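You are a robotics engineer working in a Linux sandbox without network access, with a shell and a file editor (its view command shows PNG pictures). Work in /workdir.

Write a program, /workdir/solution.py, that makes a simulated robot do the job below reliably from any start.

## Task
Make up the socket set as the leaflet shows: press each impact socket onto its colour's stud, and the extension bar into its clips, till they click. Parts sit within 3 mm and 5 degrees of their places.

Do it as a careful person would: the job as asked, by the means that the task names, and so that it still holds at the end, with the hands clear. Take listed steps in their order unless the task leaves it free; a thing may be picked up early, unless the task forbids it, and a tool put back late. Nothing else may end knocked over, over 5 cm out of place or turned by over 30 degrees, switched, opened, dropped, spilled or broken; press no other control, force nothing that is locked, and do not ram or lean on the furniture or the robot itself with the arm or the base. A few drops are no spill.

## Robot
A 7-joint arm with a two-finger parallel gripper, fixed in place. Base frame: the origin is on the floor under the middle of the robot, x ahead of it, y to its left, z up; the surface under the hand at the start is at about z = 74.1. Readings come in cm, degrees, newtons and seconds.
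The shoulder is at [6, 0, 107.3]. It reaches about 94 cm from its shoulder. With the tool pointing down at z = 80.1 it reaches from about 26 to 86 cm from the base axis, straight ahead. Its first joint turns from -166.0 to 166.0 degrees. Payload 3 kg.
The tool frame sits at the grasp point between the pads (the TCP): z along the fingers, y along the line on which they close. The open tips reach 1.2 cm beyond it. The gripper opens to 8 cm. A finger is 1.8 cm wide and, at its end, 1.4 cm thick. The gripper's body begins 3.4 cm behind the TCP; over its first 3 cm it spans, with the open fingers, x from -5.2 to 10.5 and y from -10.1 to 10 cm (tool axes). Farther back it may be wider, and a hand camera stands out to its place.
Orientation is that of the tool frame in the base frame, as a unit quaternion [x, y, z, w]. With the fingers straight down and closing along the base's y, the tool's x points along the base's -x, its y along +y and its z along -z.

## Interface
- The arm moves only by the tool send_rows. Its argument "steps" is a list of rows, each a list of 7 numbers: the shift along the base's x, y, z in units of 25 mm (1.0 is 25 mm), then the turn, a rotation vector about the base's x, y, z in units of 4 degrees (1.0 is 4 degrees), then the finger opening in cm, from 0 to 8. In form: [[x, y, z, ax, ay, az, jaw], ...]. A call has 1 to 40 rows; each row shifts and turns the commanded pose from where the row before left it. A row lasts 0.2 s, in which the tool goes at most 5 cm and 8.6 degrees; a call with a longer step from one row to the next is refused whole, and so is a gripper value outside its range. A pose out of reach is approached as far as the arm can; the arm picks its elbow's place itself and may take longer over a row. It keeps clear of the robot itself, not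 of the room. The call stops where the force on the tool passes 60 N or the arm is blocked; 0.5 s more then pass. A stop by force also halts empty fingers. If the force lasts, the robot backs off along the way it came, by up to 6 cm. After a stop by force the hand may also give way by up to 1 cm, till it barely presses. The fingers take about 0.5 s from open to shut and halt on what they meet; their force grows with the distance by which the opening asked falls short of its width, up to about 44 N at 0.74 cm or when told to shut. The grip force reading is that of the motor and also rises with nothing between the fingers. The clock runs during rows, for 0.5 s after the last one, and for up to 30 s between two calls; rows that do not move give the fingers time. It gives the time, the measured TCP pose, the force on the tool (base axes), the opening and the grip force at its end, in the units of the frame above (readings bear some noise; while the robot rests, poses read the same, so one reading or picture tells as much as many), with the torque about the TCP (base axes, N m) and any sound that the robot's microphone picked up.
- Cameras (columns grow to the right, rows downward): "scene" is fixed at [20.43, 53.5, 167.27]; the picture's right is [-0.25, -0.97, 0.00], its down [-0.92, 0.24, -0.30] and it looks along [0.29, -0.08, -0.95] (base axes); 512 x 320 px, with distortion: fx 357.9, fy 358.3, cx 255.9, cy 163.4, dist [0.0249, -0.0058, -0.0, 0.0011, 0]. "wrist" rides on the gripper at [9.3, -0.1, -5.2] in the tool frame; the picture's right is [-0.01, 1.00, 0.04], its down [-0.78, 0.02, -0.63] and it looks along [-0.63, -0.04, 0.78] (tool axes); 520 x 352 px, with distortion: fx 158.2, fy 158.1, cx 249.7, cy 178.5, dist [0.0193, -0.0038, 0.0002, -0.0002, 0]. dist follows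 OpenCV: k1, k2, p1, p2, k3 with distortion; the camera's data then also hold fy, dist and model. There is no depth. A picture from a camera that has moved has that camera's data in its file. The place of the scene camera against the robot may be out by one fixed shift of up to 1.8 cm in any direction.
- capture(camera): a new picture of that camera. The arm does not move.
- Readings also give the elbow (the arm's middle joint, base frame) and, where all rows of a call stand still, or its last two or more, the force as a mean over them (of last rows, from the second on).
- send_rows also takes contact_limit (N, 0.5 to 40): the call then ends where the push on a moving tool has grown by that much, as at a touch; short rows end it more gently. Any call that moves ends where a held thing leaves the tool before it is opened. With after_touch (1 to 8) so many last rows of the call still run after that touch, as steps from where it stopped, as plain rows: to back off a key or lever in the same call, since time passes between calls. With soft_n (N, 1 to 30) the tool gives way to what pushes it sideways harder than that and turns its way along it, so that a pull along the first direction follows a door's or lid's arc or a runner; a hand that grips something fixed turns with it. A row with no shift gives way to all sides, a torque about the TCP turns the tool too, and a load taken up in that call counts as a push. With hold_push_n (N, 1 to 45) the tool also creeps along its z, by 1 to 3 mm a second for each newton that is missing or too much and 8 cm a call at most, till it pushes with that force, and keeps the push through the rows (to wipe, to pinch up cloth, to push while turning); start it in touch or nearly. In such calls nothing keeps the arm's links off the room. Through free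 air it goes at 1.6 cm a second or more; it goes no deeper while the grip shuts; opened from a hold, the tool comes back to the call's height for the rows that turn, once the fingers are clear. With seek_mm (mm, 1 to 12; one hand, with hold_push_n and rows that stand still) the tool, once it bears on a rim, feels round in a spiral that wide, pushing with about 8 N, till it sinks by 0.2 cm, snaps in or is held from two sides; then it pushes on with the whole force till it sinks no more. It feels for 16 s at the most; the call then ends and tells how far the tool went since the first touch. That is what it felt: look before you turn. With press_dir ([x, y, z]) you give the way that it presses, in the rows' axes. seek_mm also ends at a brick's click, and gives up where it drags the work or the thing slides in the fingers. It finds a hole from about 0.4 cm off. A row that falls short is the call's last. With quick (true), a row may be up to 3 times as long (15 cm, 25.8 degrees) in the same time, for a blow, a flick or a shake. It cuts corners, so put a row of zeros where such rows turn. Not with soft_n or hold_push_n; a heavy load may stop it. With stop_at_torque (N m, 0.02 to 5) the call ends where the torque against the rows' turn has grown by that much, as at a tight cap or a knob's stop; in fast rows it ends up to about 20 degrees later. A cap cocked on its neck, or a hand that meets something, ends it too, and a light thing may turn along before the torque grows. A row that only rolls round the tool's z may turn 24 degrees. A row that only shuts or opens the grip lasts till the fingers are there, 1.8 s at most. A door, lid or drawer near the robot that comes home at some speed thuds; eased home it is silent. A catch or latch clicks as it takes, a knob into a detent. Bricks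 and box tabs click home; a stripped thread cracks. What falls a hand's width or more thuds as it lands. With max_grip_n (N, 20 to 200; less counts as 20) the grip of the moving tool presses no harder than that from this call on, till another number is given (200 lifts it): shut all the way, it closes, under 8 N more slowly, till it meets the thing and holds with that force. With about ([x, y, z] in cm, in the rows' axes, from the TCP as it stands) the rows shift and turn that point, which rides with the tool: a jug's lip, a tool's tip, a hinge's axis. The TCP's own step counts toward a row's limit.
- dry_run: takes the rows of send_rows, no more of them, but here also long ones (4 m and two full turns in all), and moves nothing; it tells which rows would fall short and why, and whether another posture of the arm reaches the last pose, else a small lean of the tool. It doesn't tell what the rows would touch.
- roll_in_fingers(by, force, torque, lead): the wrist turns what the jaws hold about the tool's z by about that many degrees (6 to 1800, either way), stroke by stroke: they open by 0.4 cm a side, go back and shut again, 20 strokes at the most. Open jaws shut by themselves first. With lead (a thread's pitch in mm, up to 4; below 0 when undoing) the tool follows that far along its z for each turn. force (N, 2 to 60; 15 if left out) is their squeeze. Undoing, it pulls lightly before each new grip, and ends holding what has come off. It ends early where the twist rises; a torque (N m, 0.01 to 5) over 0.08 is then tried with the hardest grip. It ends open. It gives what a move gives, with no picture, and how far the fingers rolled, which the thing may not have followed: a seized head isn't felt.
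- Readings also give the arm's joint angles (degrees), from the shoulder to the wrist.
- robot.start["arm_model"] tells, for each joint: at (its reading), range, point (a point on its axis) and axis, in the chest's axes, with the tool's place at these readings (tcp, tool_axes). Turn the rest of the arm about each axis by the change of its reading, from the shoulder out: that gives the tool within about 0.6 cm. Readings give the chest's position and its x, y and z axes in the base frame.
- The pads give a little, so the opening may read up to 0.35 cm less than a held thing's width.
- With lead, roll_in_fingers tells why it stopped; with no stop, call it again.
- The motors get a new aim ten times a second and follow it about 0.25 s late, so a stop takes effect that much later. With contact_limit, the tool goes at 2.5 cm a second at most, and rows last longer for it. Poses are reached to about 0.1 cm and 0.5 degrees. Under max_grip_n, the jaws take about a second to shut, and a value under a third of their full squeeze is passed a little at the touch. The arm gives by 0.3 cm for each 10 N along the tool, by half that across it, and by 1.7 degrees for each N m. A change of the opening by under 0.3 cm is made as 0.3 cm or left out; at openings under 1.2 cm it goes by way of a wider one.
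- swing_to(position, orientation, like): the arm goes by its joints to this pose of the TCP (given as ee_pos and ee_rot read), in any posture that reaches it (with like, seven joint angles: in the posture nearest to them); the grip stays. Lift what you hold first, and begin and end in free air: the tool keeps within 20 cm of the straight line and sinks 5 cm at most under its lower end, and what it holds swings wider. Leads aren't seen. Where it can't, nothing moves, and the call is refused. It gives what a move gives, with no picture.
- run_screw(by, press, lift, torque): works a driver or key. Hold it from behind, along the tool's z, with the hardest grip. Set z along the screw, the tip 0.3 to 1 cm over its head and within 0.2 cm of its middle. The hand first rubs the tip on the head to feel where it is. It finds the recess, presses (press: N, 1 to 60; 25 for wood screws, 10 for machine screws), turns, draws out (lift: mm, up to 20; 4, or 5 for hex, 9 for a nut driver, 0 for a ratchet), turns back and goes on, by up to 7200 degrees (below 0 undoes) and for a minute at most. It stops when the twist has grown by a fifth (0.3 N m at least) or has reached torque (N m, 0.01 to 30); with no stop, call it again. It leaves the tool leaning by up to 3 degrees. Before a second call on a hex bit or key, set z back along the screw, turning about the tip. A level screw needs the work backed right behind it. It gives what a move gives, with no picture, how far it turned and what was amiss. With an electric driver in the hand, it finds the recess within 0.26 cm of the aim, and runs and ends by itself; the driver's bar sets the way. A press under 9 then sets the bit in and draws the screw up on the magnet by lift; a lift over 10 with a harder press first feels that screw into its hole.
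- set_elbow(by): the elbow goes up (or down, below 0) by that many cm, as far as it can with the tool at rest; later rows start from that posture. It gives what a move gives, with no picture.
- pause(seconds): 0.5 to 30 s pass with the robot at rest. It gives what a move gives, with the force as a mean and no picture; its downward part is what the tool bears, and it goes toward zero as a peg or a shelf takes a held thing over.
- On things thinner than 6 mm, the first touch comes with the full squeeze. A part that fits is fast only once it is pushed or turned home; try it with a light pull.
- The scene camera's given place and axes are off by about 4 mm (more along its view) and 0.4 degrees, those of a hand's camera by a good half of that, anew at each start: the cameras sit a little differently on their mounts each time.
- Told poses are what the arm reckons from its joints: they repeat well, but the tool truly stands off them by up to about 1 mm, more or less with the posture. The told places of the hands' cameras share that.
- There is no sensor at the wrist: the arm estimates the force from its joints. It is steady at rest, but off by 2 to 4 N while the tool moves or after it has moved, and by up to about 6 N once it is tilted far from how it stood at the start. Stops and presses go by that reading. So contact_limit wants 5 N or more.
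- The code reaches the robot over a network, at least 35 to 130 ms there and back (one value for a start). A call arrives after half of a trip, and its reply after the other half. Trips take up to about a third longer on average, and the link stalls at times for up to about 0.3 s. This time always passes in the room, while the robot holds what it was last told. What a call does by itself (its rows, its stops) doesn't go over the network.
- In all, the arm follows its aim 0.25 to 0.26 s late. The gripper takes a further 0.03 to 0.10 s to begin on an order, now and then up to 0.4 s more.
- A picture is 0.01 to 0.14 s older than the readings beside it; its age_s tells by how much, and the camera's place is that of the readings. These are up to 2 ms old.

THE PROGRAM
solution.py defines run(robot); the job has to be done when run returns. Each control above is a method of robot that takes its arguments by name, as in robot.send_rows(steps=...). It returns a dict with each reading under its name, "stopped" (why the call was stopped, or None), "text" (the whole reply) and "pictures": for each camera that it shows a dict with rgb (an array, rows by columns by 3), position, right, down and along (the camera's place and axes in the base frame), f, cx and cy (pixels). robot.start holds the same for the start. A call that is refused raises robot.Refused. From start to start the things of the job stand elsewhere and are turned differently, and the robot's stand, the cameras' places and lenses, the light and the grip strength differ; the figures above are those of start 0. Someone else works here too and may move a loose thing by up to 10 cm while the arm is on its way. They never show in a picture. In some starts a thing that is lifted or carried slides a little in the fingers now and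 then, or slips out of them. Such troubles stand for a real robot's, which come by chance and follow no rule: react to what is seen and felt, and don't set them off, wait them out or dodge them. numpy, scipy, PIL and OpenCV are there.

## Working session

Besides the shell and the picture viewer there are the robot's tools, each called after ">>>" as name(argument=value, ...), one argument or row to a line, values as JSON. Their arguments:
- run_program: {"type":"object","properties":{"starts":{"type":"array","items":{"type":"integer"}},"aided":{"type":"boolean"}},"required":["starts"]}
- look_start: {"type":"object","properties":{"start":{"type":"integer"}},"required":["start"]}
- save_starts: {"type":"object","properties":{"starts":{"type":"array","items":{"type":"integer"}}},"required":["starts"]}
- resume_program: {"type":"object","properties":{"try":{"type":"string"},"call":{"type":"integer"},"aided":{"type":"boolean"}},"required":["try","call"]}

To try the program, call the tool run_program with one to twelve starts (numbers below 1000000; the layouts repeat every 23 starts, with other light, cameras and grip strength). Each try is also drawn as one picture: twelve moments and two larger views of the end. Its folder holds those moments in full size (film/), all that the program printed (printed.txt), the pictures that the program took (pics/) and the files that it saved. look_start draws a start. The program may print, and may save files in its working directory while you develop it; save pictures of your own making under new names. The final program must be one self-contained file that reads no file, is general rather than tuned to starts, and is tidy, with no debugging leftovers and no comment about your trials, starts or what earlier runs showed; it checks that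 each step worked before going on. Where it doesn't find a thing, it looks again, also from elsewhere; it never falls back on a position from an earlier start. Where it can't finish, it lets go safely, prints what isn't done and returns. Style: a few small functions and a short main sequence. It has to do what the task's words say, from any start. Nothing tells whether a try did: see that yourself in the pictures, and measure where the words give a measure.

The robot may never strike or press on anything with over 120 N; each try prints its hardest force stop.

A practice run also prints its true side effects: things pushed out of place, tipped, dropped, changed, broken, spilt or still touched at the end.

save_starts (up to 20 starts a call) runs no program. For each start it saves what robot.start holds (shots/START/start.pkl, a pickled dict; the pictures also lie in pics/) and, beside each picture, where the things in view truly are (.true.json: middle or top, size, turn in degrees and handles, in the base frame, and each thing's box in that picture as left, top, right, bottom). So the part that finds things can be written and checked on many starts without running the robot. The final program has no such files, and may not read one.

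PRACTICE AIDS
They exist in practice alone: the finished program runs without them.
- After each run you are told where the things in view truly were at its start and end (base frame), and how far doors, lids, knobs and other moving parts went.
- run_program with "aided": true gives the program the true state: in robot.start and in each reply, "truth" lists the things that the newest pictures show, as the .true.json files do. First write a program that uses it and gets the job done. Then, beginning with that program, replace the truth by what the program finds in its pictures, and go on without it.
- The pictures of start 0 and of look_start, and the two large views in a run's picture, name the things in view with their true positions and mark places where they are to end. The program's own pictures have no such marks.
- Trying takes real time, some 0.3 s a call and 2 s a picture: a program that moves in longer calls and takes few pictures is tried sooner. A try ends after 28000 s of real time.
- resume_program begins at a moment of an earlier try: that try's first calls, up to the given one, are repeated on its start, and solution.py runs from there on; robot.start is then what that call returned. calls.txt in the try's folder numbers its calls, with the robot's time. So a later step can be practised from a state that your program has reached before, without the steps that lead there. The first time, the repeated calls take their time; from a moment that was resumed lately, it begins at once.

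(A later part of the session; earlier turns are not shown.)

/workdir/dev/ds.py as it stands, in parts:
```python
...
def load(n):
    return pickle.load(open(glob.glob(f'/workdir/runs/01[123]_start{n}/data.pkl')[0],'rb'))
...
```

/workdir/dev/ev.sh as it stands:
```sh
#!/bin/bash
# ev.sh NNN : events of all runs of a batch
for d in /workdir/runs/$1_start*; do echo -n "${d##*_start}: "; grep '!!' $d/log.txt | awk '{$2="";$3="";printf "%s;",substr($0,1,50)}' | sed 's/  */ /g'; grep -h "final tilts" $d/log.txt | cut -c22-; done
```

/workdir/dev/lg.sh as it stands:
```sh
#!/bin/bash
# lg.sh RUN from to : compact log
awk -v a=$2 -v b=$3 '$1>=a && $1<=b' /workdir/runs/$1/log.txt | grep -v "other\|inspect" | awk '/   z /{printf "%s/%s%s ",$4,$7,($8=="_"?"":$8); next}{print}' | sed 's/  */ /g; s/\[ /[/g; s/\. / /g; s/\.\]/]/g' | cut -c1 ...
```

>>> run_program(
  starts=[1,2,3,6,7,9],
  aided=true,
)

```text
start 1: the program ran to its end; ended at 1404 s after 1028 calls; force stops 0; side effects: none; picture: runs/028_start1/film.png
truly, at the start (base frame, cm): socket holder middle [54.8, 8.1, 75.6], turned 1.0 degrees; fifteen-millimetre impact socket middle [51.0, -6.8, 75.1], turned 103.0 degrees; seventeen-millimetre impact socket middle [53.3, 21.2, 75.1], turned 5.0 degrees; nineteen-millimetre impact socket middle [63.0, -28.0, 75.3], turned 136.0 degrees; twenty-one-millimetre impact socket middle [77.3, 14.1, 75.4], turned 95.0 degrees; twenty-two-millimetre impact socket middle [80.9, 42.8, 75.7], turned 175.0 degrees; twenty-four-millimetre impact socket middle [70.6, 7.6, 75.8], turned -85.0 degrees; twenty-seven-millimetre impact socket middle [56.1, 32.0, 76.7], turned -1.0 degrees; thirty-millimetre impact socket middle [75.4, -26.1, 75.8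], turned 160.0 degrees; long extension bar middle [58.0, -17.7, 75.7], turned -163.0 degrees; socket set parts board middle [65.7, -15.2, 75.0], turned -79.0 degrees
truly, at the end (base frame, cm): socket holder middle [54.8, 8.1, 75.6], turned 1.0 degrees; fifteen-millimetre impact socket middle [46.8, 7.6, 77.0], turned -179.0 degrees; seventeen-millimetre impact socket middle [52.2, 7.7, 77.0], turned -177.0 degrees; nineteen-millimetre impact socket middle [57.5, 7.7, 77.0], turned 91.0 degrees; twenty-one-millimetre impact socket middle [62.9, 7.8, 77.0], turned -178.0 degrees; twenty-two-millimetre impact socket middle [46.7, 13.0, 77.0], turned -179.0 degrees; twenty-four-millimetre impact socket middle [52.1, 13.0, 77.1], turned -89.0 degrees; twenty-seven-millimetre impact socket middle [57.5, 13.1, 77.1], turned 2.0 degrees; thirty-millimetre impact socket middle [62.8, 13.2, 77.1], turned -179.0 degrees; long extension bar middle [54.9, 2.7, 76.7], turned 1.0 degrees; socket set parts board middle [65.7, -15.2, 75.0], turned -79.0 degrees; socket set parts board middle [65.1, 31.0, 74.4], turned -108.0 degrees
All eight sockets and the extension bar have clicked home.
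['7:posture', '70:wiggle', '102:STOP stopped in row 4: the held thing left the tool; the commande', '104:lost', '151:posture', '152:STOP the held thing left the tool; the commanded pose is now the ', '152:heard thud', '154:lost', '184:wiggle', '211:STOP stopped in row 4: the held thing left the tool; the commande', '213:lost', '244:wiggle', '274:STOP stopped in row 1: the held thing left the tool; the commande', '276:lost']

start 2: the program ran to its end; ended at 968 s after 718 calls; force stops 0; side effects: none; picture: runs/028_start2/film.png
truly, at the start (base frame, cm): socket holder middle [64.8, 0.0, 76.5], turned -107.0 degrees; fifteen-millimetre impact socket middle [77.7, -11.0, 75.9], turned 111.0 degrees; seventeen-millimetre impact socket middle [81.8, 25.6, 76.0], turned -34.0 degrees; nineteen-millimetre impact socket middle [54.1, 25.0, 77.0], turned 0.0 degrees; twenty-one-millimetre impact socket middle [61.4, 34.0, 77.1], turned 165.0 degrees; twenty-two-millimetre impact socket middle [73.9, -26.1, 77.5], turned 138.0 degrees; twenty-four-millimetre impact socket middle [46.9, -4.4, 76.7], turned -72.0 degrees; twenty-seven-millimetre impact socket middle [57.6, -20.6, 77.6], turned 116.0 degrees; thirty-millimetre impact socket middle [47.5, -18.0, 76.7], turned 88.0 degrees; long extension bar middle [66.7, 30.3, 77.2], turned 111.0 degrees; socket set parts board middle [59.0, 27.4, 75.9], turned 111.0 degrees
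truly, at the end (base frame, cm): socket holder middle [64.8, 0.0, 76.5], turned -107.0 degrees; fifteen-millimetre impact socket middle [66.9, 8.3, 78.0], turned 72.0 degrees; seventeen-millimetre impact socket middle [65.2, 2.8, 78.0], turned 163.0 degrees; nineteen-millimetre impact socket middle [63.6, -2.6, 78.0], turned -106.0 degrees; twenty-one-millimetre impact socket middle [62.0, -8.1, 78.0], turned -106.0 degrees; twenty-two-millimetre impact socket middle [72.3, 6.7, 78.0], turned 164.0 degrees; twenty-four-millimetre impact socket middle [70.7, 1.2, 78.1], turned -108.0 degrees; twenty-seven-millimetre impact socket middle [69.1, -4.3, 78.1], turned 164.0 degrees; thirty-millimetre impact socket middle [67.4, -9.7, 78.1], turned 164.0 degrees; long extension bar middle [59.3, 1.6, 77.7], turned -107.0 degrees; socket set parts board middle [59.0, 27.4, 75.9], turned 111.0 degrees; socket set parts board middle [64.0, -27.8, 75.2], turned 82.0 degrees
All eight sockets and the extension bar have clicked home.
['7:posture', '137:STOP the held thing left the tool; the commanded pose is now the ', '139:lost', '391:STOP the held thing left the tool; the commanded pose is now the ', '393:lost', '636:STOP stopped in row 4: the held thing left the tool; the commande', '638:lost']

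start 3: the program ran to its end; ended at 553 s after 442 calls; force stops 1, the hardest at 60 N; side effects: none; picture: runs/028_start3/film.png
truly, at the start (base frame, cm): socket holder middle [65.2, -3.0, 76.6], turned -102.0 degrees; fifteen-millimetre impact socket middle [78.6, -8.4, 76.1], turned -80.0 degrees; seventeen-millimetre impact socket middle [57.2, 16.1, 77.0], turned 42.0 degrees; nineteen-millimetre impact socket middle [70.2, -28.8, 77.1], turned 113.0 degrees; twenty-one-millimetre impact socket middle [72.8, 20.8, 77.2], turned -150.0 degrees; twenty-two-millimetre impact socket middle [51.6, 8.1, 76.7], turned -85.0 degrees; twenty-four-millimetre impact socket middle [47.5, 0.4, 76.8], turned -40.0 degrees; twenty-seven-millimetre impact socket middle [79.1, 30.1, 76.8], turned -57.0 degrees; thirty-millimetre impact socket middle [78.5, -33.7, 76.8], turned -87.0 degrees; long extension bar middle [50.3, -28.1, 77.3], turned -91.0 degrees; socket set parts board middle [58.1, -28.2, 76.0], turned -91.0 degrees
truly, at the end (base frame, cm): 
Stopped: the 22 mm socket would not go home. Not fitted: 22 mm socket, 30 mm socket, 27 mm socket, 17 mm socket, 15 mm socket, 21 mm socket, 19 mm socket, extension bar.
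['73:wiggle', '99:STOP stopped in row 1: the force on the tool passed its limit at ', '100:press_home 24 False', '117:posture', '118:STOP the held thing left the tool; the commanded pose is now the ', '118:heard thud', '120:lost', '150:wiggle', '183:press_home 22 False', '215:wiggle', '243:press_home 22 False', '348:wiggle', '375:press_home 22 False', '383:nograsp 22']

start 6: the program ran to its end; ended at 1230 s after 938 calls; force stops 0; side effects: none; picture: runs/028_start6/film.png
truly, at the start (base frame, cm): socket holder middle [63.6, 10.3, 76.2], turned -87.0 degrees; fifteen-millimetre impact socket middle [38.1, 0.1, 75.7], turned 155.0 degrees; seventeen-millimetre impact socket middle [63.7, 36.3, 76.5], turned -134.0 degrees; nineteen-millimetre impact socket middle [79.5, -15.1, 75.8], turned -99.0 degrees; twenty-one-millimetre impact socket middle [68.2, 45.2, 76.8], turned 99.0 degrees; twenty-two-millimetre impact socket middle [72.8, 41.9, 77.1], turned -81.0 degrees; twenty-four-millimetre impact socket middle [44.9, 5.9, 76.4], turned -135.0 degrees; twenty-seven-millimetre impact socket middle [50.2, 21.0, 76.4], turned 139.0 degrees; thirty-millimetre impact socket middle [36.5, -10.1, 76.4], turned 9.0 degrees; long extension bar middle [54.1, -12.5, 76.3], turned -25.0 degrees; socket set parts board middle [61.8, -13.1, 75.6], turned -95.0 degrees
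truly, at the end (base frame, cm): socket holder middle [63.6, 10.2, 76.2], turned -86.0 degrees; fifteen-millimetre impact socket middle [62.7, 18.3, 77.7], turned -175.0 degrees; seventeen-millimetre impact socket middle [63.1, 12.9, 77.6], turned 95.0 degrees; nineteen-millimetre impact socket middle [63.4, 7.5, 77.6], turned -88.0 degrees; twenty-one-millimetre impact socket middle [63.8, 2.1, 77.6], turned -85.0 degrees; twenty-two-millimetre impact socket middle [68.1, 18.6, 77.6], turned -86.0 degrees; twenty-four-millimetre impact socket middle [68.4, 13.2, 77.7], turned -178.0 degrees; twenty-seven-millimetre impact socket middle [68.8, 7.9, 77.7], turned 93.0 degrees; thirty-millimetre impact socket middle [69.1, 2.5, 77.7], turned 4.0 degrees; long extension bar middle [36.0, 43.7, 75.4], turned 30.0 degrees; socket set parts board middle [61.8, -13.2, 75.6], turned -95.0 degrees
Stopped: the extension bar was not found. Not fitted: extension bar.
['7:posture', '112:wiggle', '209:STOP stopped in row 4: the held thing left the tool; the commande', '211:lost', '268:posture', '269:STOP the held thing left the tool; the commanded pose is now the ', '269:heard thud', '271:lost', '646:STOP stopped in row 27: the force on the tool changed by as much ', '647:nopick ex', '700:miss ex', '725:survey', '741:miss ex', '758:miss ex']

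start 7: the program ran to its end; ended at 982 s after 731 calls; force stops 1, the hardest at 76 N; side effects: none; picture: runs/028_start7/film.png
truly, at the start (base frame, cm): socket holder middle [61.2, 9.5, 75.1], turned -73.0 degrees; fifteen-millimetre impact socket middle [65.2, -18.4, 75.4], turned 169.0 degrees; seventeen-millimetre impact socket middle [70.6, 27.7, 75.4], turned -131.0 degrees; nineteen-millimetre impact socket middle [64.8, -26.2, 74.7], turned 177.0 degrees; twenty-one-millimetre impact socket middle [60.5, 37.2, 75.7], turned -39.0 degrees; twenty-two-millimetre impact socket middle [77.5, -0.7, 75.2], turned 111.0 degrees; twenty-four-millimetre impact socket middle [89.0, -17.3, 75.3], turned 108.0 degrees; twenty-seven-millimetre impact socket middle [45.3, 34.5, 76.2], turned -145.0 degrees; thirty-millimetre impact socket middle [76.5, -18.5, 76.2], turned -128.0 degrees; long extension bar middle [56.2, -14.6, 75.2], turned -28.0 degrees; socket set parts board middle [64.0, -13.8, 74.5], turned -85.0 degrees
truly, at the end (base frame, cm): socket holder middle [56.9, 13.0, 75.1], turned -71.0 degrees; fifteen-millimetre impact socket middle [53.9, 20.8, 76.6], turned -72.0 degrees; seventeen-millimetre impact socket middle [55.7, 15.5, 76.5], turned -70.0 degrees; nineteen-millimetre impact socket middle [57.5, 10.3, 76.5], turned -160.0 degrees; twenty-one-millimetre impact socket middle [59.3, 5.1, 76.5], turned -72.0 degrees; twenty-two-millimetre impact socket middle [59.1, 22.6, 76.6], turned -162.0 degrees; twenty-four-millimetre impact socket middle [60.9, 17.3, 76.6], turned -160.0 degrees; twenty-seven-millimetre impact socket middle [62.7, 12.1, 76.6], turned -160.0 degrees; thirty-millimetre impact socket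 middle [64.5, 6.9, 76.6], turned -71.0 degrees; long extension bar middle [51.7, 11.2, 76.3], turned -71.0 degrees; socket set parts board middle [60.2, 36.0, 73.8], turned -112.0 degrees; socket set parts board middle [64.0, -13.8, 74.5], turned -85.0 degrees
All eight sockets and the extension bar have clicked home.
['7:posture', '38:nocalib', '63:survey', '278:wiggle', '384:wiggle', '572:wiggle', '650:wiggle', '658:STOP stopped in row 1: the force on the tool passed its limit at ']

start 9: the program ran to its end; ended at 264 s after 174 calls; force stops 0; side effects: none; picture: runs/028_start9/film.png
truly, at the start (base frame, cm): socket holder middle [68.0, -9.9, 76.0], turned -94.0 degrees; fifteen-millimetre impact socket middle [75.7, -28.9, 76.4], turned -160.0 degrees; seventeen-millimetre impact socket middle [54.6, 8.3, 76.4], turned 24.0 degrees; nineteen-millimetre impact socket middle [60.4, -39.7, 76.5], turned -74.0 degrees; twenty-one-millimetre impact socket middle [59.5, 15.0, 76.7], turned -179.0 degrees; twenty-two-millimetre impact socket middle [70.8, 26.9, 76.1], turned -146.0 degrees; twenty-four-millimetre impact socket middle [82.8, -35.7, 76.2], turned -155.0 degrees; twenty-seven-millimetre impact socket middle [65.1, 16.2, 77.1], turned -67.0 degrees; thirty-millimetre impact socket middle [60.8, -47.9, 76.2], turned 1.0 degrees; long extension bar middle [54.8, -32.5, 76.7], turned -96.0 degrees; pump crank middle [57.5, 37.8, 78.1], turned -68.0 degrees; priming stopper middle [64.5, 40.3, 76.3], turned -68.0 degrees
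truly, at the end (base frame, cm): socket holder middle [68.0, -9.9, 76.0], turned -94.0 degrees; fifteen-millimetre impact socket middle [75.7, -28.9, 76.4], turned -160.0 degrees; seventeen-millimetre impact socket middle [54.6, 8.3, 76.4], turned 24.0 degrees; nineteen-millimetre impact socket middle [60.4, -39.7, 76.5], turned -74.0 degrees; twenty-one-millimetre impact socket middle [59.5, 15.0, 76.7], turned -179.0 degrees; twenty-two-millimetre impact socket middle [70.8, 26.9, 76.1], turned -146.0 degrees; twenty-four-millimetre impact socket middle [91.3, -40.1, 76.2], turned -156.0 degrees; twenty-seven-millimetre impact socket middle [65.1, 16.2, 77.1], turned -67.0 degrees; thirty-millimetre impact socket middle [60.8, -47.9, 76.2], turned 1.0 degrees; long extension bar middle [54.8, -32.5, 76.7], turned -96.0 degrees; socket set parts board middle [63.3, -33.3, 75.3], turned -96.0 degrees
Stopped: the 24 mm socket would not go home. Not fitted: 24 mm socket, 22 mm socket, 30 mm socket, 27 mm socket, 17 mm socket, 15 mm socket, 21 mm socket, 19 mm socket, extension bar.
['7:posture', '59:nopick 24', '69:nograsp 24', '69:nopick 24', '79:nograsp 24', '79:nopick 24', '89:nograsp 24', '89:nopick 24', '99:nograsp 24', '99:nopick 24', '109:nograsp 24', '109:nopick 24', '119:nograsp 24', '119:nopick 24']
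```

```bash
cd /workdir && dev/ev.sh 028; dev/lg.sh 028_start9 0 70 220
```

```text
1: 7 posture;70 wiggle;102 STOP stopped in row 4: the held thing left t;104 lost;151 posture;152 STOP the held thing left the tool; the comma;152 heard thud;154 lost;184 wiggle;211 STOP stopped in row 4: the held thing left t;213 lost;244 wiggle;274 STOP stopped in row 1: the held thing left t;276 lost;305 wiggle;333 posture;334 STOP the held thing left the tool; the comma;336 lost;355 STOP stopped in row 4: the held thing left t;357 lost;459 wiggle;520 STOP stopped in row 4: the held thing left t;522 lost;545 STOP stopped in row 1: the held thing left t;547 lost;682 STOP stopped in row 4: the held thing left t;684 lost;695 nograsp 21;695 nopick 21;703 nograsp 21;703 nopick 21;846 STOP stopped in row 1: the held thing left t;854 lost;926 wiggle;928 noentry 77.97; [('ex', 11)]
2: 7 posture;137 STOP the held thing left the tool; the comma;139 lost;391 STOP the held thing left the tool; the comma;393 lost;636 STOP stopped in row 4: the held thing left t;638 lost;[('ex', 11)]
3: 73 wiggle;99 STOP stopped in row 1: the force on the tool ;100 press_home 24 False;117 posture;118 STOP the held thing left the tool; the comma;118 heard thud;120 lost;150 wiggle;183 press_home 22 False;215 wiggle;243 press_home 22 False;348 wiggle;375 press_home 22 False;383 nograsp 22;383 nopick 22;391 nograsp 22;391 nopick 22;399 nograsp 22;399 nopick 22;407 nograsp 22;407 nopick 22;415 nograsp 22;415 nopick 22;435 STOP stopped in row 4: the held thing left t;437 lost;[]
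6: 7 posture;112 wiggle;209 STOP stopped in row 4: the held thing left t;211 lost;268 posture;269 STOP the held thing left the tool; the comma;269 heard thud;271 lost;646 STOP stopped in row 27: the force on the too;647 nopick ex;700 miss ex;725 survey;741 miss ex;758 miss ex;776 miss ex;794 miss ex;871 miss ex;900 miss ex;917 miss ex;[('15', 1), ('22', 1), ('ex', 11)]
7: 7 posture;38 nocalib;63 survey;278 wiggle;384 wiggle;572 wiggle;650 wiggle;658 STOP stopped in row 1: the force on the tool;[('ex', 12)]
9: 7 posture;59 nopick 24;69 nograsp 24;69 nopick 24;79 nograsp 24;79 nopick 24;89 nograsp 24;89 nopick 24;99 nograsp 24;99 nopick 24;109 nograsp 24;109 nopick 24;119 nograsp 24;119 nopick 24;129 nograsp 24;129 nopick 24;139 nograsp 24;139 nopick 24;149 nograsp 24;149 nopick 24;159 nograsp 24;159 nopick 24;169 nograsp 24;169 nopick 24;[('15', 90), ('17', 90), ('19', 90), ('21', 90)]
 3 2 look [28 52 104 -0 10 -0] [29 3 -1 118 0 70 0] gap 8.00
 5 4 look [4 56 104 0 10 -0] [7 9 -3 109 1 71 -0] gap 8.00
 7 6 look [-20 56 104 -0 10 -0] [-20 9 -0 109 0 71 0] gap 8.00
 7 6 !! posture
 7 6 [-44 3 0 118 0 69 0] [-32 3 -13 118 0 69 -0]
 9 8 look [-44 52 104 -0 10 -0] [-32 3 -13 118 0 69 -0] gap 8.00
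 11 11 look [-33 36 98 0 25 -0] [-32 -10 -1 142 0 73 0] gap 8.00
 13 13 look [17 36 98 -0 25 0] [16 -10 0 142 -0 74 0] gap 8.00
85.04/0 18 20 look [-12 59 85 1 -20 -88] [-10 24 -0 131 7 5 82] gap 8.00
83.46/1 25 27 look [-10 66 83 0 25 0] [-10 53 0 69 0 82 -0] gap 8.00
83.65/2 32 34 look [-10 60 84 0 -15 0] [-10 27 0 126 1 12 -1] gap 8.00
83.49/0 38 40 look [-7 63 83 -25 1 87] [-2 36 0 104 -34 49 -58] gap 8.00
 42 45 look [-9 61 86 0 0 169] [-11 28 2 114 -1 38 -168] gap 8.00
 42 45 calib [68 -9.9 75.6] ax[0 0 1] err[-0.04 0 -0.38] tilt 0 1.02 [0.23 0.21 0.45 -0.17 0.06 0.18 0.11 0.2 ]
84.80/-0 48 59 look [-25 81 85 0 -20 90] [-25 54 1 76 -1 31 -90] gap 8.00
 48 59 id 24 1 0.58 [82.8 -35.7 76.2] ax[0.01 0.01 1 ] err[-0.03 -0.02 -0.03] tilt 0
 52 65 look [-28 81 88 2 -40 -42] [-27 49 1 90 19 2 25] gap 8.00
 52 65 id 24 2 0.60 [82.8 -35.7 76.2] ax[-0 0.01 1 ] err[-0.04 -0.04 0.01] tilt 0
 52 65 grasp 24 0.90 jaw 5.12 [-25 84.7 77.6 23.1 -32.8 -144.3] grip [-0.87 0 1.03] [0.64 0 -0.77] spot [38.4 38.4 74.14] 0.41
 59 76 look [-25 85 82 23 -33 -144] [-27 65 2 63 51 28 102] gap 5.10
 59 76 pre 0.21 [-0.11 -0.1 0.01] [82.8 -35.7 76.2] ax[-0 0.01 1 ] err[-8.54 4.36 0.01] tilt 0
 59 76 !! nopick 24
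85.41/-1 65 85 look [-28 83 85 19 -20 -36] [-32 60 1 63 29 41 13] gap 8.00
 65 85 id 24 1 0.64 [91.5 -40.2 76 ] ax[0.02 -0.01 1 ] err[0.21 -0.15 -0.2 ] tilt 0
 69 90 look [-29 85 88 3 -40 94] [-30 56 2 76 8 8 -102] gap 8.00
 69 90 id 24 2 0.49 [91.3 -40.1 76.2] ax[0.01 -0 1 ] err[-0.02 -0.03 0.01] tilt 0
 69 90 !! nograsp 24
 69 90 !! nopick 24
```

```bash
cd /workdir && dev/lg.sh 028_start3 30 250 420
```

```text
83.88/0 32 32 look [-3 56 84 -0 -15 0] [-2 22 -1 134 -0 9 0] gap 7.99
84.06/2 38 37 look [-0 60 84 -25 1 88] [5 30 -0 112 -35 47 -56] gap 7.99
 42 42 look [-3 58 86 -0 0 170] [-4 23 2 121 -1 36 -169] gap 7.99
 42 42 calib [65.2 -3.1 76.3] ax[0 0 1] err[-0.03 -0.07 -0.31] tilt 0 0.93 [0.18 0.01 0.18 -0.14 0.11 -0.2 0.21 0.31]
 46 53 look [1 43 86 0 0 180] [-1 4 2 152 -0 24 -180] gap 7.99
 46 53 id 24 1 0.79 [47.6 0.4 76.9] ax[-0 -0 1] err[0.06 -0.05 0.07] tilt 0
 50 58 look [-1 42 86 0 0 92] [3 4 -4 153 1 23 -92] gap 7.99
 50 58 id 24 2 0.79 [47.5 0.3 76.8] ax[-0 -0 1] err[0.02 -0.05 0.02] tilt 0
 50 58 grasp 24 0.20 jaw 4.79 [0.5 41.5 78 0.2 -0.2 94.5] grip [0 0 1.15] [0 -0 -1] spot [45.2 35.6 74.94] 1.52
 55 65 look [0 41 82 0 0 94] [3 9 -2 153 1 18 -95] gap 4.79
 55 65 pre 0.97 [-0.04 -0.04 0.01] [47.5 0.3 76.8] ax[-0 -0 1] err[0.02 -0.05 0.02] tilt 0
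 58 74 picked gap 3.24 of 3.19
 62 79 look [-1 65 85 -0 -0 124] [-2 33 0 106 -1 41 -124] gap 3.24
 63 80 hand 0.98 [-0.01 0.02 0.01] ang 0.11 roll -0.57 [70.5 -1.4 83.8] ax[-0 0 1] err[-0.06 -0.03 0.01] tilt 0
 63 80 holder 0.97 [0.01 -0.01] yaw -101.55 [-0.02 -0.08] -102.00
 63 80 holder 0.96 [0.01 -0.01] yaw -101.56 [-0.02 -0.08] -102.00
80.52/1 80.35/0 80.23/4 80.15/6 80.13/9 80.13/11 80.12/14 73 91 !! wiggle
79.77/8 79.77/11 79.77/12 79.75/16 79.70/20 79.26/18 79.26/24 78.72/20 82.70/1 82.37/2 82.08/0 81.80/-1 81.64/3 81.64/12 81.64/17 81.64/22 81.60/26 81.61/31 99 113 !! STOP stopped in row 1: the force on the tool passed its limit at 
 99 113 time_s: 112.8 ee_pos: [70.64, -1.41, 81.18] ee_rot: [0.866, -0.5, 0.003, -0.002] ft_force: [-1.9, 1.5, 1.8] torque: [-0.12, -0.15, 0.23] finger_gap: 1.8 grasp_force: 0.1 joint angles: [-2.9, 37.6, 1.8, 105.0, -1.8, 37.0, -120.1] elbow: [31.8, -1.1, 127.31] joints allow a turn about the tool's z of: [270.0, -120.0] chest position: [0.0, -0.01, 107.31] chest axes: [[1.0, 0.0, 0.0001], [0.0, 1.0, 0.0
81.18/2snap 100 114 !! press_home 24 False
100 114 pressed [-1.28 64.65 79.3 0.1 0.01 125.3 ]
100 114 FITTED 24 mm socket 5.03
104 118 look [9 47 85 -0 0 136] [8 10 1 143 -1 26 -135] gap 7.99
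104 118 id 22 1 0.60 [51.7 8 76.8] ax[0 0 1] err[0.06 -0.07 0.12] tilt 0
108 123 look [9 46 86 0 -0 46] [13 8 -4 146 1 25 -47] gap 7.99
108 123 id 22 2 0.60 [51.6 8.1 76.7] ax[0 0 1] err[-0.02 -0.01 -0 ] tilt 0
108 123 grasp 22 0.09 jaw 4.53 [10.1 46.3 77.8 -0.1 0.2 40.7] grip [0 0 1.06] [0 0 -1] spot [45.2 35.6 74.94] 0.70
113 130 look [10 46 82 0 0 41] [10 15 -0 144 0 22 -41] gap 4.50
113 130 pre 0.97 [-0.02 -0.01 0.04] [51.6 8.1 76.7] ax[0 0 1] err[-0.02 -0.01 -0 ] tilt 0
116 139 picked gap 2.99 of 2.93
117 140 !! posture
117 140 [3 33 0 102 0 44 -30] [8 21 -2 122 1 38 -35]
118 142 !! STOP the held thing left the tool; the commanded pose is now the 
118 142 time_s: 141.5 ee_pos: [63.23, 6.14, 87.06] ee_rot: [-0.35, 0.937, 0.0, -0.007] ft_force: [0.0, -0.5, -3.4] torque: [0.1, 0.07, 0.21] finger_gap: 0.0 grasp_force: 18.2 joint angles: [7.9, 21.4, -1.7, 121.7, 0.6, 37.5, -35.2] elbow: [25.11, 2.4, 133.69] chest position: [0.18, -0.05, 107.3] chest axes: [[1.0, -0.0003, -0.0015], [0.0003, 1.0, 0.0005], [0.0015, -0.0005, 1.0]] heard: thud stops so far: 
118 142 !! heard thud
119 142 look [6 58 87 -0 1 35] [8 21 -2 122 1 38 -35] gap 0.00
120 142 !! lost
124 146 look [6 55 87 -0 -20 0] [7 16 -0 139 0 4 -0] gap 7.99
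124 146 id 22 1 0.54 [62.1 6.8 78 ] ax[0 0.01 1 ] err[-0 -0.07 0.03] tilt 0
86.18/-1 128 152 look [8 54 86 -1 -20 -91] [9 16 -2 143 -3 1 94] gap 7.99
128 152 id 22 2 0.54 [62.1 6.8 78 ] ax[0 -0 1] err[0.02 -0.07 0.01] tilt 0
128 152 grasp 22 0.17 jaw 4.53 [6.9 56.5 79.1 0.1 0.3 -91.1] grip [0 0 1.06] [-0 0 -1] spot [45.2 35.6 74.94] 0.41
83.58/1 132 159 look [7 57 84 0 0 -91] [7 24 0 124 0 32 91] gap 4.50
132 159 pre 0.87 [-0.01 -0.01 -0 ] [62.1 6.8 78 ] ax[0 -0 1] err[0.02 -0.07 0.01] tilt 0
135 168 picked gap 2.99 of 2.93
139 172 look [3 66 85 0 -0 -90] [5 36 -2 102 2 42 88] gap 2.99
140 173 hand 0.98 [-0.06 -0.01 -0.04] ang 0.31 roll -3.66 [71.7 3.8 83.7] ax[0 -0.01 1 ] err[-0.01 -0.05 0.01] tilt 0
140 173 holder 0.93 [-0 0.06] yaw -101.56 [-0.02 -0.03] -102.00
140 173 holder 0.94 [-0.01 0.06] yaw -101.57 [-0.02 -0.03] -102.00
80.33/-0 80.14/-0 80.01/4 79.93/5 79.92/7 79.91/10 79.90/12 150 184 !! wiggle
79.75/14 79.55/10 79.54/14 79.54/16 79.49/21 79.08/20 79.08/24 78.54/20 82.16/2 81.95/1 81.65/1 81.49/4 81.47/9 81.40/12 81.34/15 81.32/21 81.31/27 81.31/32 81.30/36 81.30/40 81.30/42 81.29/44 81.29/46 81.29/50 183 212 !! press_home 22 False
183 212 pressed [3.42 65.8 79.07 -0.19 -0.25 -86.33]
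187 217 look [3 64 88 0 -20 0] [3 25 0 122 -0 12 0] gap 7.99
187 217 id 22 1 0.42 [71.3 3.8 78.6] ax[-0.21 -0.04 0.98] err[-0.05 -0.09 -0.01] tilt 12
192 224 look [3 66 87 0 0 135] [2 34 1 101 -1 46 -135] gap 7.99
192 224 id 22 2 0.33 [71.3 3.8 78.5] ax[-0.21 -0.04 0.98] err[-0 -0.09 -0.05] tilt 12
192 224 grasp 22 0.15 jaw 4.53 [3.3 65.2 79.6 1.4 -12.1 121.5] grip [0 0 1.06] [0 -0 -1] spot [45.2 35.6 74.94] 0.35
83.95/1 197 232 look [3 64 84 1 -12 122] [2 32 0 115 3 21 -125] gap 4.50
197 232 pre 0.94 [0.03 -0.06 0.06] [71.3 3.8 78.5] ax[-0.21 -0.04 0.98] err[-0 -0.09 -0.05] tilt 12
200 241 picked gap 2.99 of 2.93
204 245 look [3 66 85 -0 -0 120] [3 35 0 102 -0 42 -120] gap 2.99
205 246 hand 1.00 [0.17 0.02 -0.06] ang 1.77 roll -0.22 [71.8 3.7 83.7] ax[0.01 -0.02 1 ] err[-0.02 -0.09 -0.05] tilt 1
205 246 holder 0.90 [-0.19 -0.02] yaw -100.79 [-0.02 -0.05] -101.00
205 246 holder 0.91 [-0.19 -0.02] yaw -100.80 [-0.02 -0.05] -101.00
84.67/-3 80.42/1 80.16/-1 80.04/3 79.99/6 79.95/8 79.95/10 79.95/12 215 257 !! wiggle
79.79/12 79.58/12 79.58/14 79.57/17 79.51/21 79.00/15 78.93/21 78.93/27 78.13/18 82.26/-0 81.86/1 81.65/-0 81.51/4 81.41/6 81.30/12 81.12/12 80.86/15 80.85/19 80.27/15 243 281 !! press_home 22 False
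243 281 pressed [3.6 65.43 79.04 -1.61 -0.75 120.8 ]
247 287 look [3 64 87 0 -20 0] [4 26 -0 123 1 12 -1] gap 7.99
247 287 id 22 1 0.31 [79.7 3.9 76.4] ax[0.83 -0.55 -0.01] err[0.04 -0.09 -0.08] tilt 90
86.14/-0 
```

```bash
cd /workdir && awk '$1>=64 && $1<=100 || $1>=141 && $1<=183 || $1>=228 && $1<=243' runs/028_start3/log.txt | grep "   z " | sed 's/  */ /g' | cut -d' ' -f2- | awk '{printf "%s | ",$0; if(NR%3==0)print ""}' | sed 's/ z / /g; s/ _ / /g'
```

```text
66 84 80.52 -2 2 1 [70.68, -1.43] | 67 84 80.35 -2 0 0 [70.67, -1.44] | 68 85 80.23 -2 1 4 [70.69, -1.43] | 
69 86 80.15 -2 2 6 [70.7, -1.44] | 70 87 80.13 -3 1 9 [70.71, -1.45] | 71 87 80.13 -2 2 11 [70.7, -1.45] | 
72 88 80.12 -4 2 14 [70.71, -1.45] | 74 92 79.77 -3 1 8 [70.7, -1.49] | 75 93 79.77 -5 1 11 [70.69, -1.49] | 
76 94 79.77 -3 2 12 [70.68, -1.49] | 77 94 79.75 -5 2 16 [70.68, -1.49] | 78 95 79.70 -7 2 20 [70.69, -1.49] | 
79 96 79.26 -5 -2 18 [70.72, -1.52] | 80 96 79.26 -7 -2 24 [70.71, -1.52] | 81 97 78.72 -4 -0 20 [70.68, -1.51] | 
89 105 82.70 -2 1 1 [70.65, -1.49] | 90 106 82.37 -1 2 2 [70.65, -1.48] | 91 106 82.08 -2 1 0 [70.68, -1.48] | 
92 107 81.80 -2 0 -1 [70.65, -1.47] | 93 108 81.64 -3 1 3 [70.69, -1.46] | 94 109 81.64 -4 2 12 [70.67, -1.45] | 
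95 110 81.64 -7 3 17 [70.66, -1.45] | 96 110 81.64 -8 2 22 [70.67, -1.44] | 97 111 81.60 -8 3 26 [70.68, -1.43] | 
98 112 81.61 -10 3 31 [70.67, -1.43] | 99 113 81.18 -2 2 2 snap [70.64, -1.41] | 177 80.33 -1 2 -0 [71.73, 3.94] | 
178 80.14 -1 0 -0 [71.74, 3.95] | 178 80.01 -2 0 4 [71.77, 3.96] | 179 79.93 -2 0 5 [71.74, 3.94] | 
180 79.92 -3 -0 7 [71.76, 3.94] | 181 79.91 -3 0 10 [71.74, 3.94] | 181 79.90 -4 0 12 [71.74, 3.94] | 
185 79.75 -7 2 14 [71.72, 3.88] | 186 79.55 -2 2 10 [71.7, 3.89] | 187 79.54 -4 1 14 [71.7, 3.89] | 
187 79.54 -5 1 16 [71.7, 3.89] | 188 79.49 -6 -0 21 [71.72, 3.89] | 189 79.08 -8 3 20 [71.69, 3.91] | 
190 79.08 -7 3 24 [71.68, 3.91] | 190 78.54 -6 1 20 [71.68, 3.94] | 199 82.16 -4 2 2 [71.65, 3.85] | 
200 81.95 -2 1 1 [71.68, 3.87] | 201 81.65 -1 1 1 [71.69, 3.85] | 201 81.49 -0 0 4 [71.7, 3.8] | 
202 81.47 -2 1 9 [71.7, 3.82] | 203 81.40 -2 2 12 [71.72, 3.93] | 204 81.34 -5 6 15 [71.75, 4.04] | 
204 81.32 -7 5 21 [71.79, 4.1] | 205 81.31 -6 4 27 [71.78, 4.12] | 206 81.31 -7 4 32 [71.8, 4.13] | 
207 81.30 -7 4 36 [71.81, 4.14] | 207 81.30 -8 5 40 [71.82, 4.14] | 208 81.30 -6 4 42 [71.8, 4.14] | 
209 81.29 -6 4 44 [71.81, 4.14] | 210 81.29 -5 5 46 [71.79, 4.13] | 210 81.29 -5 4 50 [71.79, 4.13] | 
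273 82.26 -2 -0 -0 [71.39, 3.96] | 274 81.86 -2 2 1 [71.34, 3.89] | 275 81.65 -2 1 -0 [71.35, 3.9] | 
276 81.51 -3 1 4 [71.39, 3.88] | 276 81.41 -4 0 6 [71.44, 3.84] | 277 81.30 -2 1 12 [71.48, 3.88] | 
278 81.12 -1 -0 12 [71.58, 3.81] | 278 80.86 -6 -1 15 [71.54, 3.85] | 279 80.85 -6 -1 19 [71.54, 3.85] | 
280 80.27 -3 0 15 [71.48, 3.81] | 
```

```bash
cd /workdir && cat dev/base.py; sed -n '158,170p' runs/028_start3/calls.txt | cut -c1-150; ls dev; python3 - <<'E'
import pickle
d=pickle.load(open('runs/028_start3/data.pkl','rb'))
for v in d['V']:
    if v['n'] in (140,187): print(v['n'], v['all']['22 mm socket'], v['all']['socket holder'])
E
```

```text
import numpy as np, cv2, pickle
from scipy.spatial.transform import Rotation as Rot

def unit(v):
    v=np.asarray(v,float); return v/np.linalg.norm(v)
def down(yaw):
    return (Rot.from_euler('z',yaw,degrees=True)*Rot.from_quat([0,1,0,0])).as_matrix()
class Arm:
    def __init__(s,robot):
        s.r=robot; s.take(robot.start); s.jaw=8.0
        s.p=s.pos.copy(); s.R=s.rot.copy()
        w=robot.start['pictures'].get('wrist') or robot.capture(camera='wrist')['pictures']['wrist']
        s.cp=s.rot.T@(w['position']-s.pos); s.cR=s.rot.T@np.array([w['right'],w['down'],w['along']]).T
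    def take(s,r):
        s.last=r; s.pos=np.array(r['ee_pos']); s.rot=Rot.from_quat(r['ee_rot']).as_matrix(); return r
    def go(s,p,R=None,jaw=None,v=4.0,w=8.0,**k):
        R=s.rot if R is None else R
        if jaw is not None: s.jaw=jaw
        d=np.array(p)-s.pos; rv=np.degrees(Rot.from_matrix(R@s.rot.T).as_rotvec())
        n=int(max(1,np.ceil(np.linalg.norm(d)/v),np.ceil(np.linalg.norm(rv)/w)))
        rows=[list(d/n/2.5)+list(rv/n/4)+[s.jaw]]*n
        for i in range(0,n,40):
            r=s.take(s.r.send_rows(steps=rows[i:i+40],**k))
        return r
    def look(s,target,dist,R):
        c=np.array(target)-dist*(R@s.cR[:,2])
        return s.go(c-R@s.cp,R)
158 190.3 s send_rows
159 191.1 s send_rows
160 191.8 s send_rows
161 193.4 s send_rows
162 194.5 s send_rows
163 195.5 s send_rows
164 196.6 s swing_to
165 197.5 s send_rows
166 198.5 s send_rows
167 199.2 s send_rows
168 199.9 s send_rows
169 200.7 s send_rows
170 201.4 s send_rows
bands.pkl
base.py
build.sh
calib.pkl
cam.py
collect.py
ds.py
elbow.py
ev.sh
fake.py
fits.pkl
hand.py
lg.sh
lib.py
log.py
mont.py
t1.py
t10.py
t11.py
t12.py
t13.py
t14.py
t15.py
t16.py
t17.py
t18.py
t2.py
t3.py
t4.py
t5.py
t6.py
t7.py
t8.py
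t9.py
t_holder.py
t_meas.py
weak.py
x28.pkl
xbar.py
xp.py
xpull.py
xroll.py
187 {'name': 'twenty-two-millimetre impact socket', 'centre': [71.3, 3.9, 78.6], 'size': [3.0, 3.0, 3.5], 'yaw': -100.0, 'tilt': 12, 'foot_top_z': [76.4, 80.7]} {'name': 'socket holder', 'centre': [65.1, -3.0, 76.6], 'size': [21.9, 15.6, 3.3], 'yaw': -101.0, 'tilt': 0, 'foot_top_z': [75.0, 78.3]}
```

```bash
cd /workdir && dev/lg.sh 028_start6 625 745 260
```

```text
79.49/9 79.48/12 79.47/18 79.47/24 78.56/9snap 632 842 pressed [7.4 57.91 78.67 -0.75 -1.08 126.43]
632 842 FITTED 19 mm socket 5.85
636 848 look [-14 45 85 0 -0 1] [-12 8 -2 146 1 25 -1] gap 8.00
636 848 id ex 1 0.13 [54.3 -12.5 75.9] ax[0.9 -0.43 -0.03] err[0.17 0 -0.4 ] tilt 11
640 853 look [-12 47 85 -0 0 -92] [-8 11 -4 143 2 26 91] gap 8.00
640 853 id ex 2 0.16 [54 -12.5 76.3] ax[0.9 -0.43 -0.05] err[-0.05 0.03 -0.02] tilt 11
640 853 grasp ex 26.19 jaw 3.08 [-14.5 49.5 76.9 0.6 3.1 -11.1] grip [-0.2 0 0.65] [-1 -0 -0] spot [36 43.6 74.51] 0.46
645 860 look [-15 50 81 1 3 -11] [-15 20 0 136 1 27 10] gap 3.04
645 860 pre 0.89 [0.12 -0.02 -0.02] [54 -12.5 76.3] ax[0.9 -0.43 -0.05] err[-0.05 0.03 -0.02] tilt 11
646 866 !! STOP stopped in row 27: the force on the tool changed by as much 
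646 866 time_s: 866.1 ee_pos: [53.9, -12.41, 77.9] ee_rot: [0.221, 0.975, 0.007, -0.026] ft_force: [-1.2, 0.1, 2.7] torque: [0.15, -0.03, 0.23] finger_gap: 3.04 grasp_force: 0.0 joint angles: [-15.0, 25.3, 0.4, 134.8, 1.2, 22.9, 9.8] elbow: [26.31, -5.38, 132.
647 867 !! nopick ex
651 870 look [-15 46 85 -0 -0 0] [-16 9 1 146 -1 25 0] gap 8.00
651 870 id ex 1 0.19 [54.3 -12.5 76.1] ax[0.9 -0.43 -0.06] err[0.21 -0.01 -0.23] tilt 11
655 874 look [-13 46 85 -0 -0 -46] [-9 10 -4 145 1 25 46] gap 8.00
655 874 id ex 2 0.21 [54.2 -12.5 76.2] ax[0.9 -0.43 -0.06] err[0.07 0.01 -0.08] tilt 11
655 874 grasp ex 7.64 jaw 3.08 [-13.9 46.9 77.1 4.8 23.2 -11.8] grip [-3.04 0 -0.42] [-0.94 -0 -0.34] spot [36 43.6 74.51] 0.37
662 882 look [-14 47 82 5 23 -12] [-14 24 -1 125 5 54 7] gap 3.10
662 882 pre 0.89 [-0.04 0 0.01] [54.2 -12.5 76.2] ax[0.9 -0.43 -0.06] err[0.07 0.01 -0.08] tilt 11
665 891 picked gap 1.41 of 1.48
670 899 look [57 50 83 9 18 -27] [53 24 2 123 10 52 18] gap 1.41
671 900 hand 0.93 [0.69 -0.04 0.25] ang 3.86 roll 18.53 [35.4 43.2 82.6] ax[0.87 0.5 0.07] err[-0.02 -0.02 0.03] tilt 12
76.69/-2 76.51/-1 76.36/-1 76.21/-2 76.20/2 76.20/6 681 912 set down [56.56 50.93 76.42 10.67 21.34 -26.31]
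84.28/-1 687 917 look [58 49 84 0 -0 -46] [58 15 -0 139 0 26 46] gap 7.97
687 917 id ex 1 0.02 [37 43.8 74.2] ax[0.86 0.52 0.02] err[1.01 0.13 -1.2 ] tilt 11
84.48/-1 691 922 look [57 49 84 -0 -20 44] [60 14 -1 151 10 -5 -52] gap 7.97
691 922 id ex 2 0.00 [48.4 44 75.3] ax[-0.15 0.97 0.18] err[12.43 0.26 -0.07] tilt 11
691 922 id ex 1 0.05 [36.1 44.2 75 ] ax[0.86 0.5 -0.03] err[0.1 0.47 -0.37] tilt 11
84.08/-1 696 930 look [59 51 84 0 0 -92] [60 17 -1 136 1 27 91] gap 7.97
696 930 id ex 2 0.01 [36.2 43.5 75.1] ax[0.86 0.51 -0.03] err[0.19 -0.2 -0.29] tilt 11
696 930 id ex 1 0.06 [36.3 43.3 74.7] ax[0.84 0.55 0.03] err[0.33 -0.44 -0.66] tilt 11
700 935 look [55 49 85 0 -15 1] [54 12 1 149 -1 4 0] gap 7.97
700 935 id ex 2 0.00 [46.7 40.7 74.7] ax[-0.13 0.99 0.07] err[10.68 -2.98 -0.65] tilt 11
700 935 id ex 1 0.01 [36.2 44 75 ] ax[0.87 0.5 -0.02] err[0.15 0.31 -0.4 ] tilt 11
700 935 !! miss ex
705 940 look [46 52 104 0 10 -0] [48 3 -2 118 0 70 0] gap 7.97
709 944 look [22 56 104 0 10 0] [23 9 -1 110 0 71 -0] gap 7.97
713 947 look [-2 56 104 0 10 -0] [-2 9 0 109 0 72 0] gap 7.97
717 950 look [-26 52 104 -0 10 -0] [-14 3 -12 118 0 69 -0] gap 7.97
721 953 look [-15 36 98 0 25 0] [-14 -10 -1 142 0 74 -0] gap 7.97
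725 957 look [35 36 98 0 25 0] [33 -10 2 142 0 74 -0] gap 7.97
725 957 !! survey
729 964 look [12 60 86 0 -0 -92] [12 27 0 116 0 37 92] gap 7.97
729 964 id ex 1 0.04 [65.6 8.3 79.7] ax[0.11 -0.99 -0.12] err[29.63 -35.43 4.28] tilt 11
733 968 look [9 57 90 0 -20 -44] [9 14 0 136 1 10 43] gap 7.97
733 968 id ex 2 0.00 [65.4 8.4 79.5] ax[-0.13 0.97 0.18] err[29.41 -35.3 4.09] tilt 11
733 968 id ex 1 0.03 [65.8 -0.3 79 ] ax[0.98 -0.19 -0.06] err[29.81 -43.98 3.55] tilt 11
737 974 look [1 55 89 -0 -20 44] [-0 12 1 141 -2 7 -42] gap 7.97
737 974 id ex 2 0.00 [62.6 -0.2 78.1] ax[1 0.06 0.03] err[26.61 -43.88 2.7 ] tilt 11
737 974 id ex 1 0.05 [66.1 11.3 77.4] ax[0.09 0.99 -0.08] err[30.13 -32.42 2 ] tilt 11
741 979 look [7 61 87 0 0 91] [6 27 1 114 -1 39 -91] gap 7.97
741 979 id ex 2 0.00 [65.6 11.9 77.1] ax[-0.16 0.99 0.02] err[29.55 -31.82 1.66] tilt 11
741 979 id ex 1 0.02 [66.3 7.4 80 ] ax[0.11 -0.98 0.18] err[30.25 -36.28 4.61] tilt 11
741 979 !! miss ex
```

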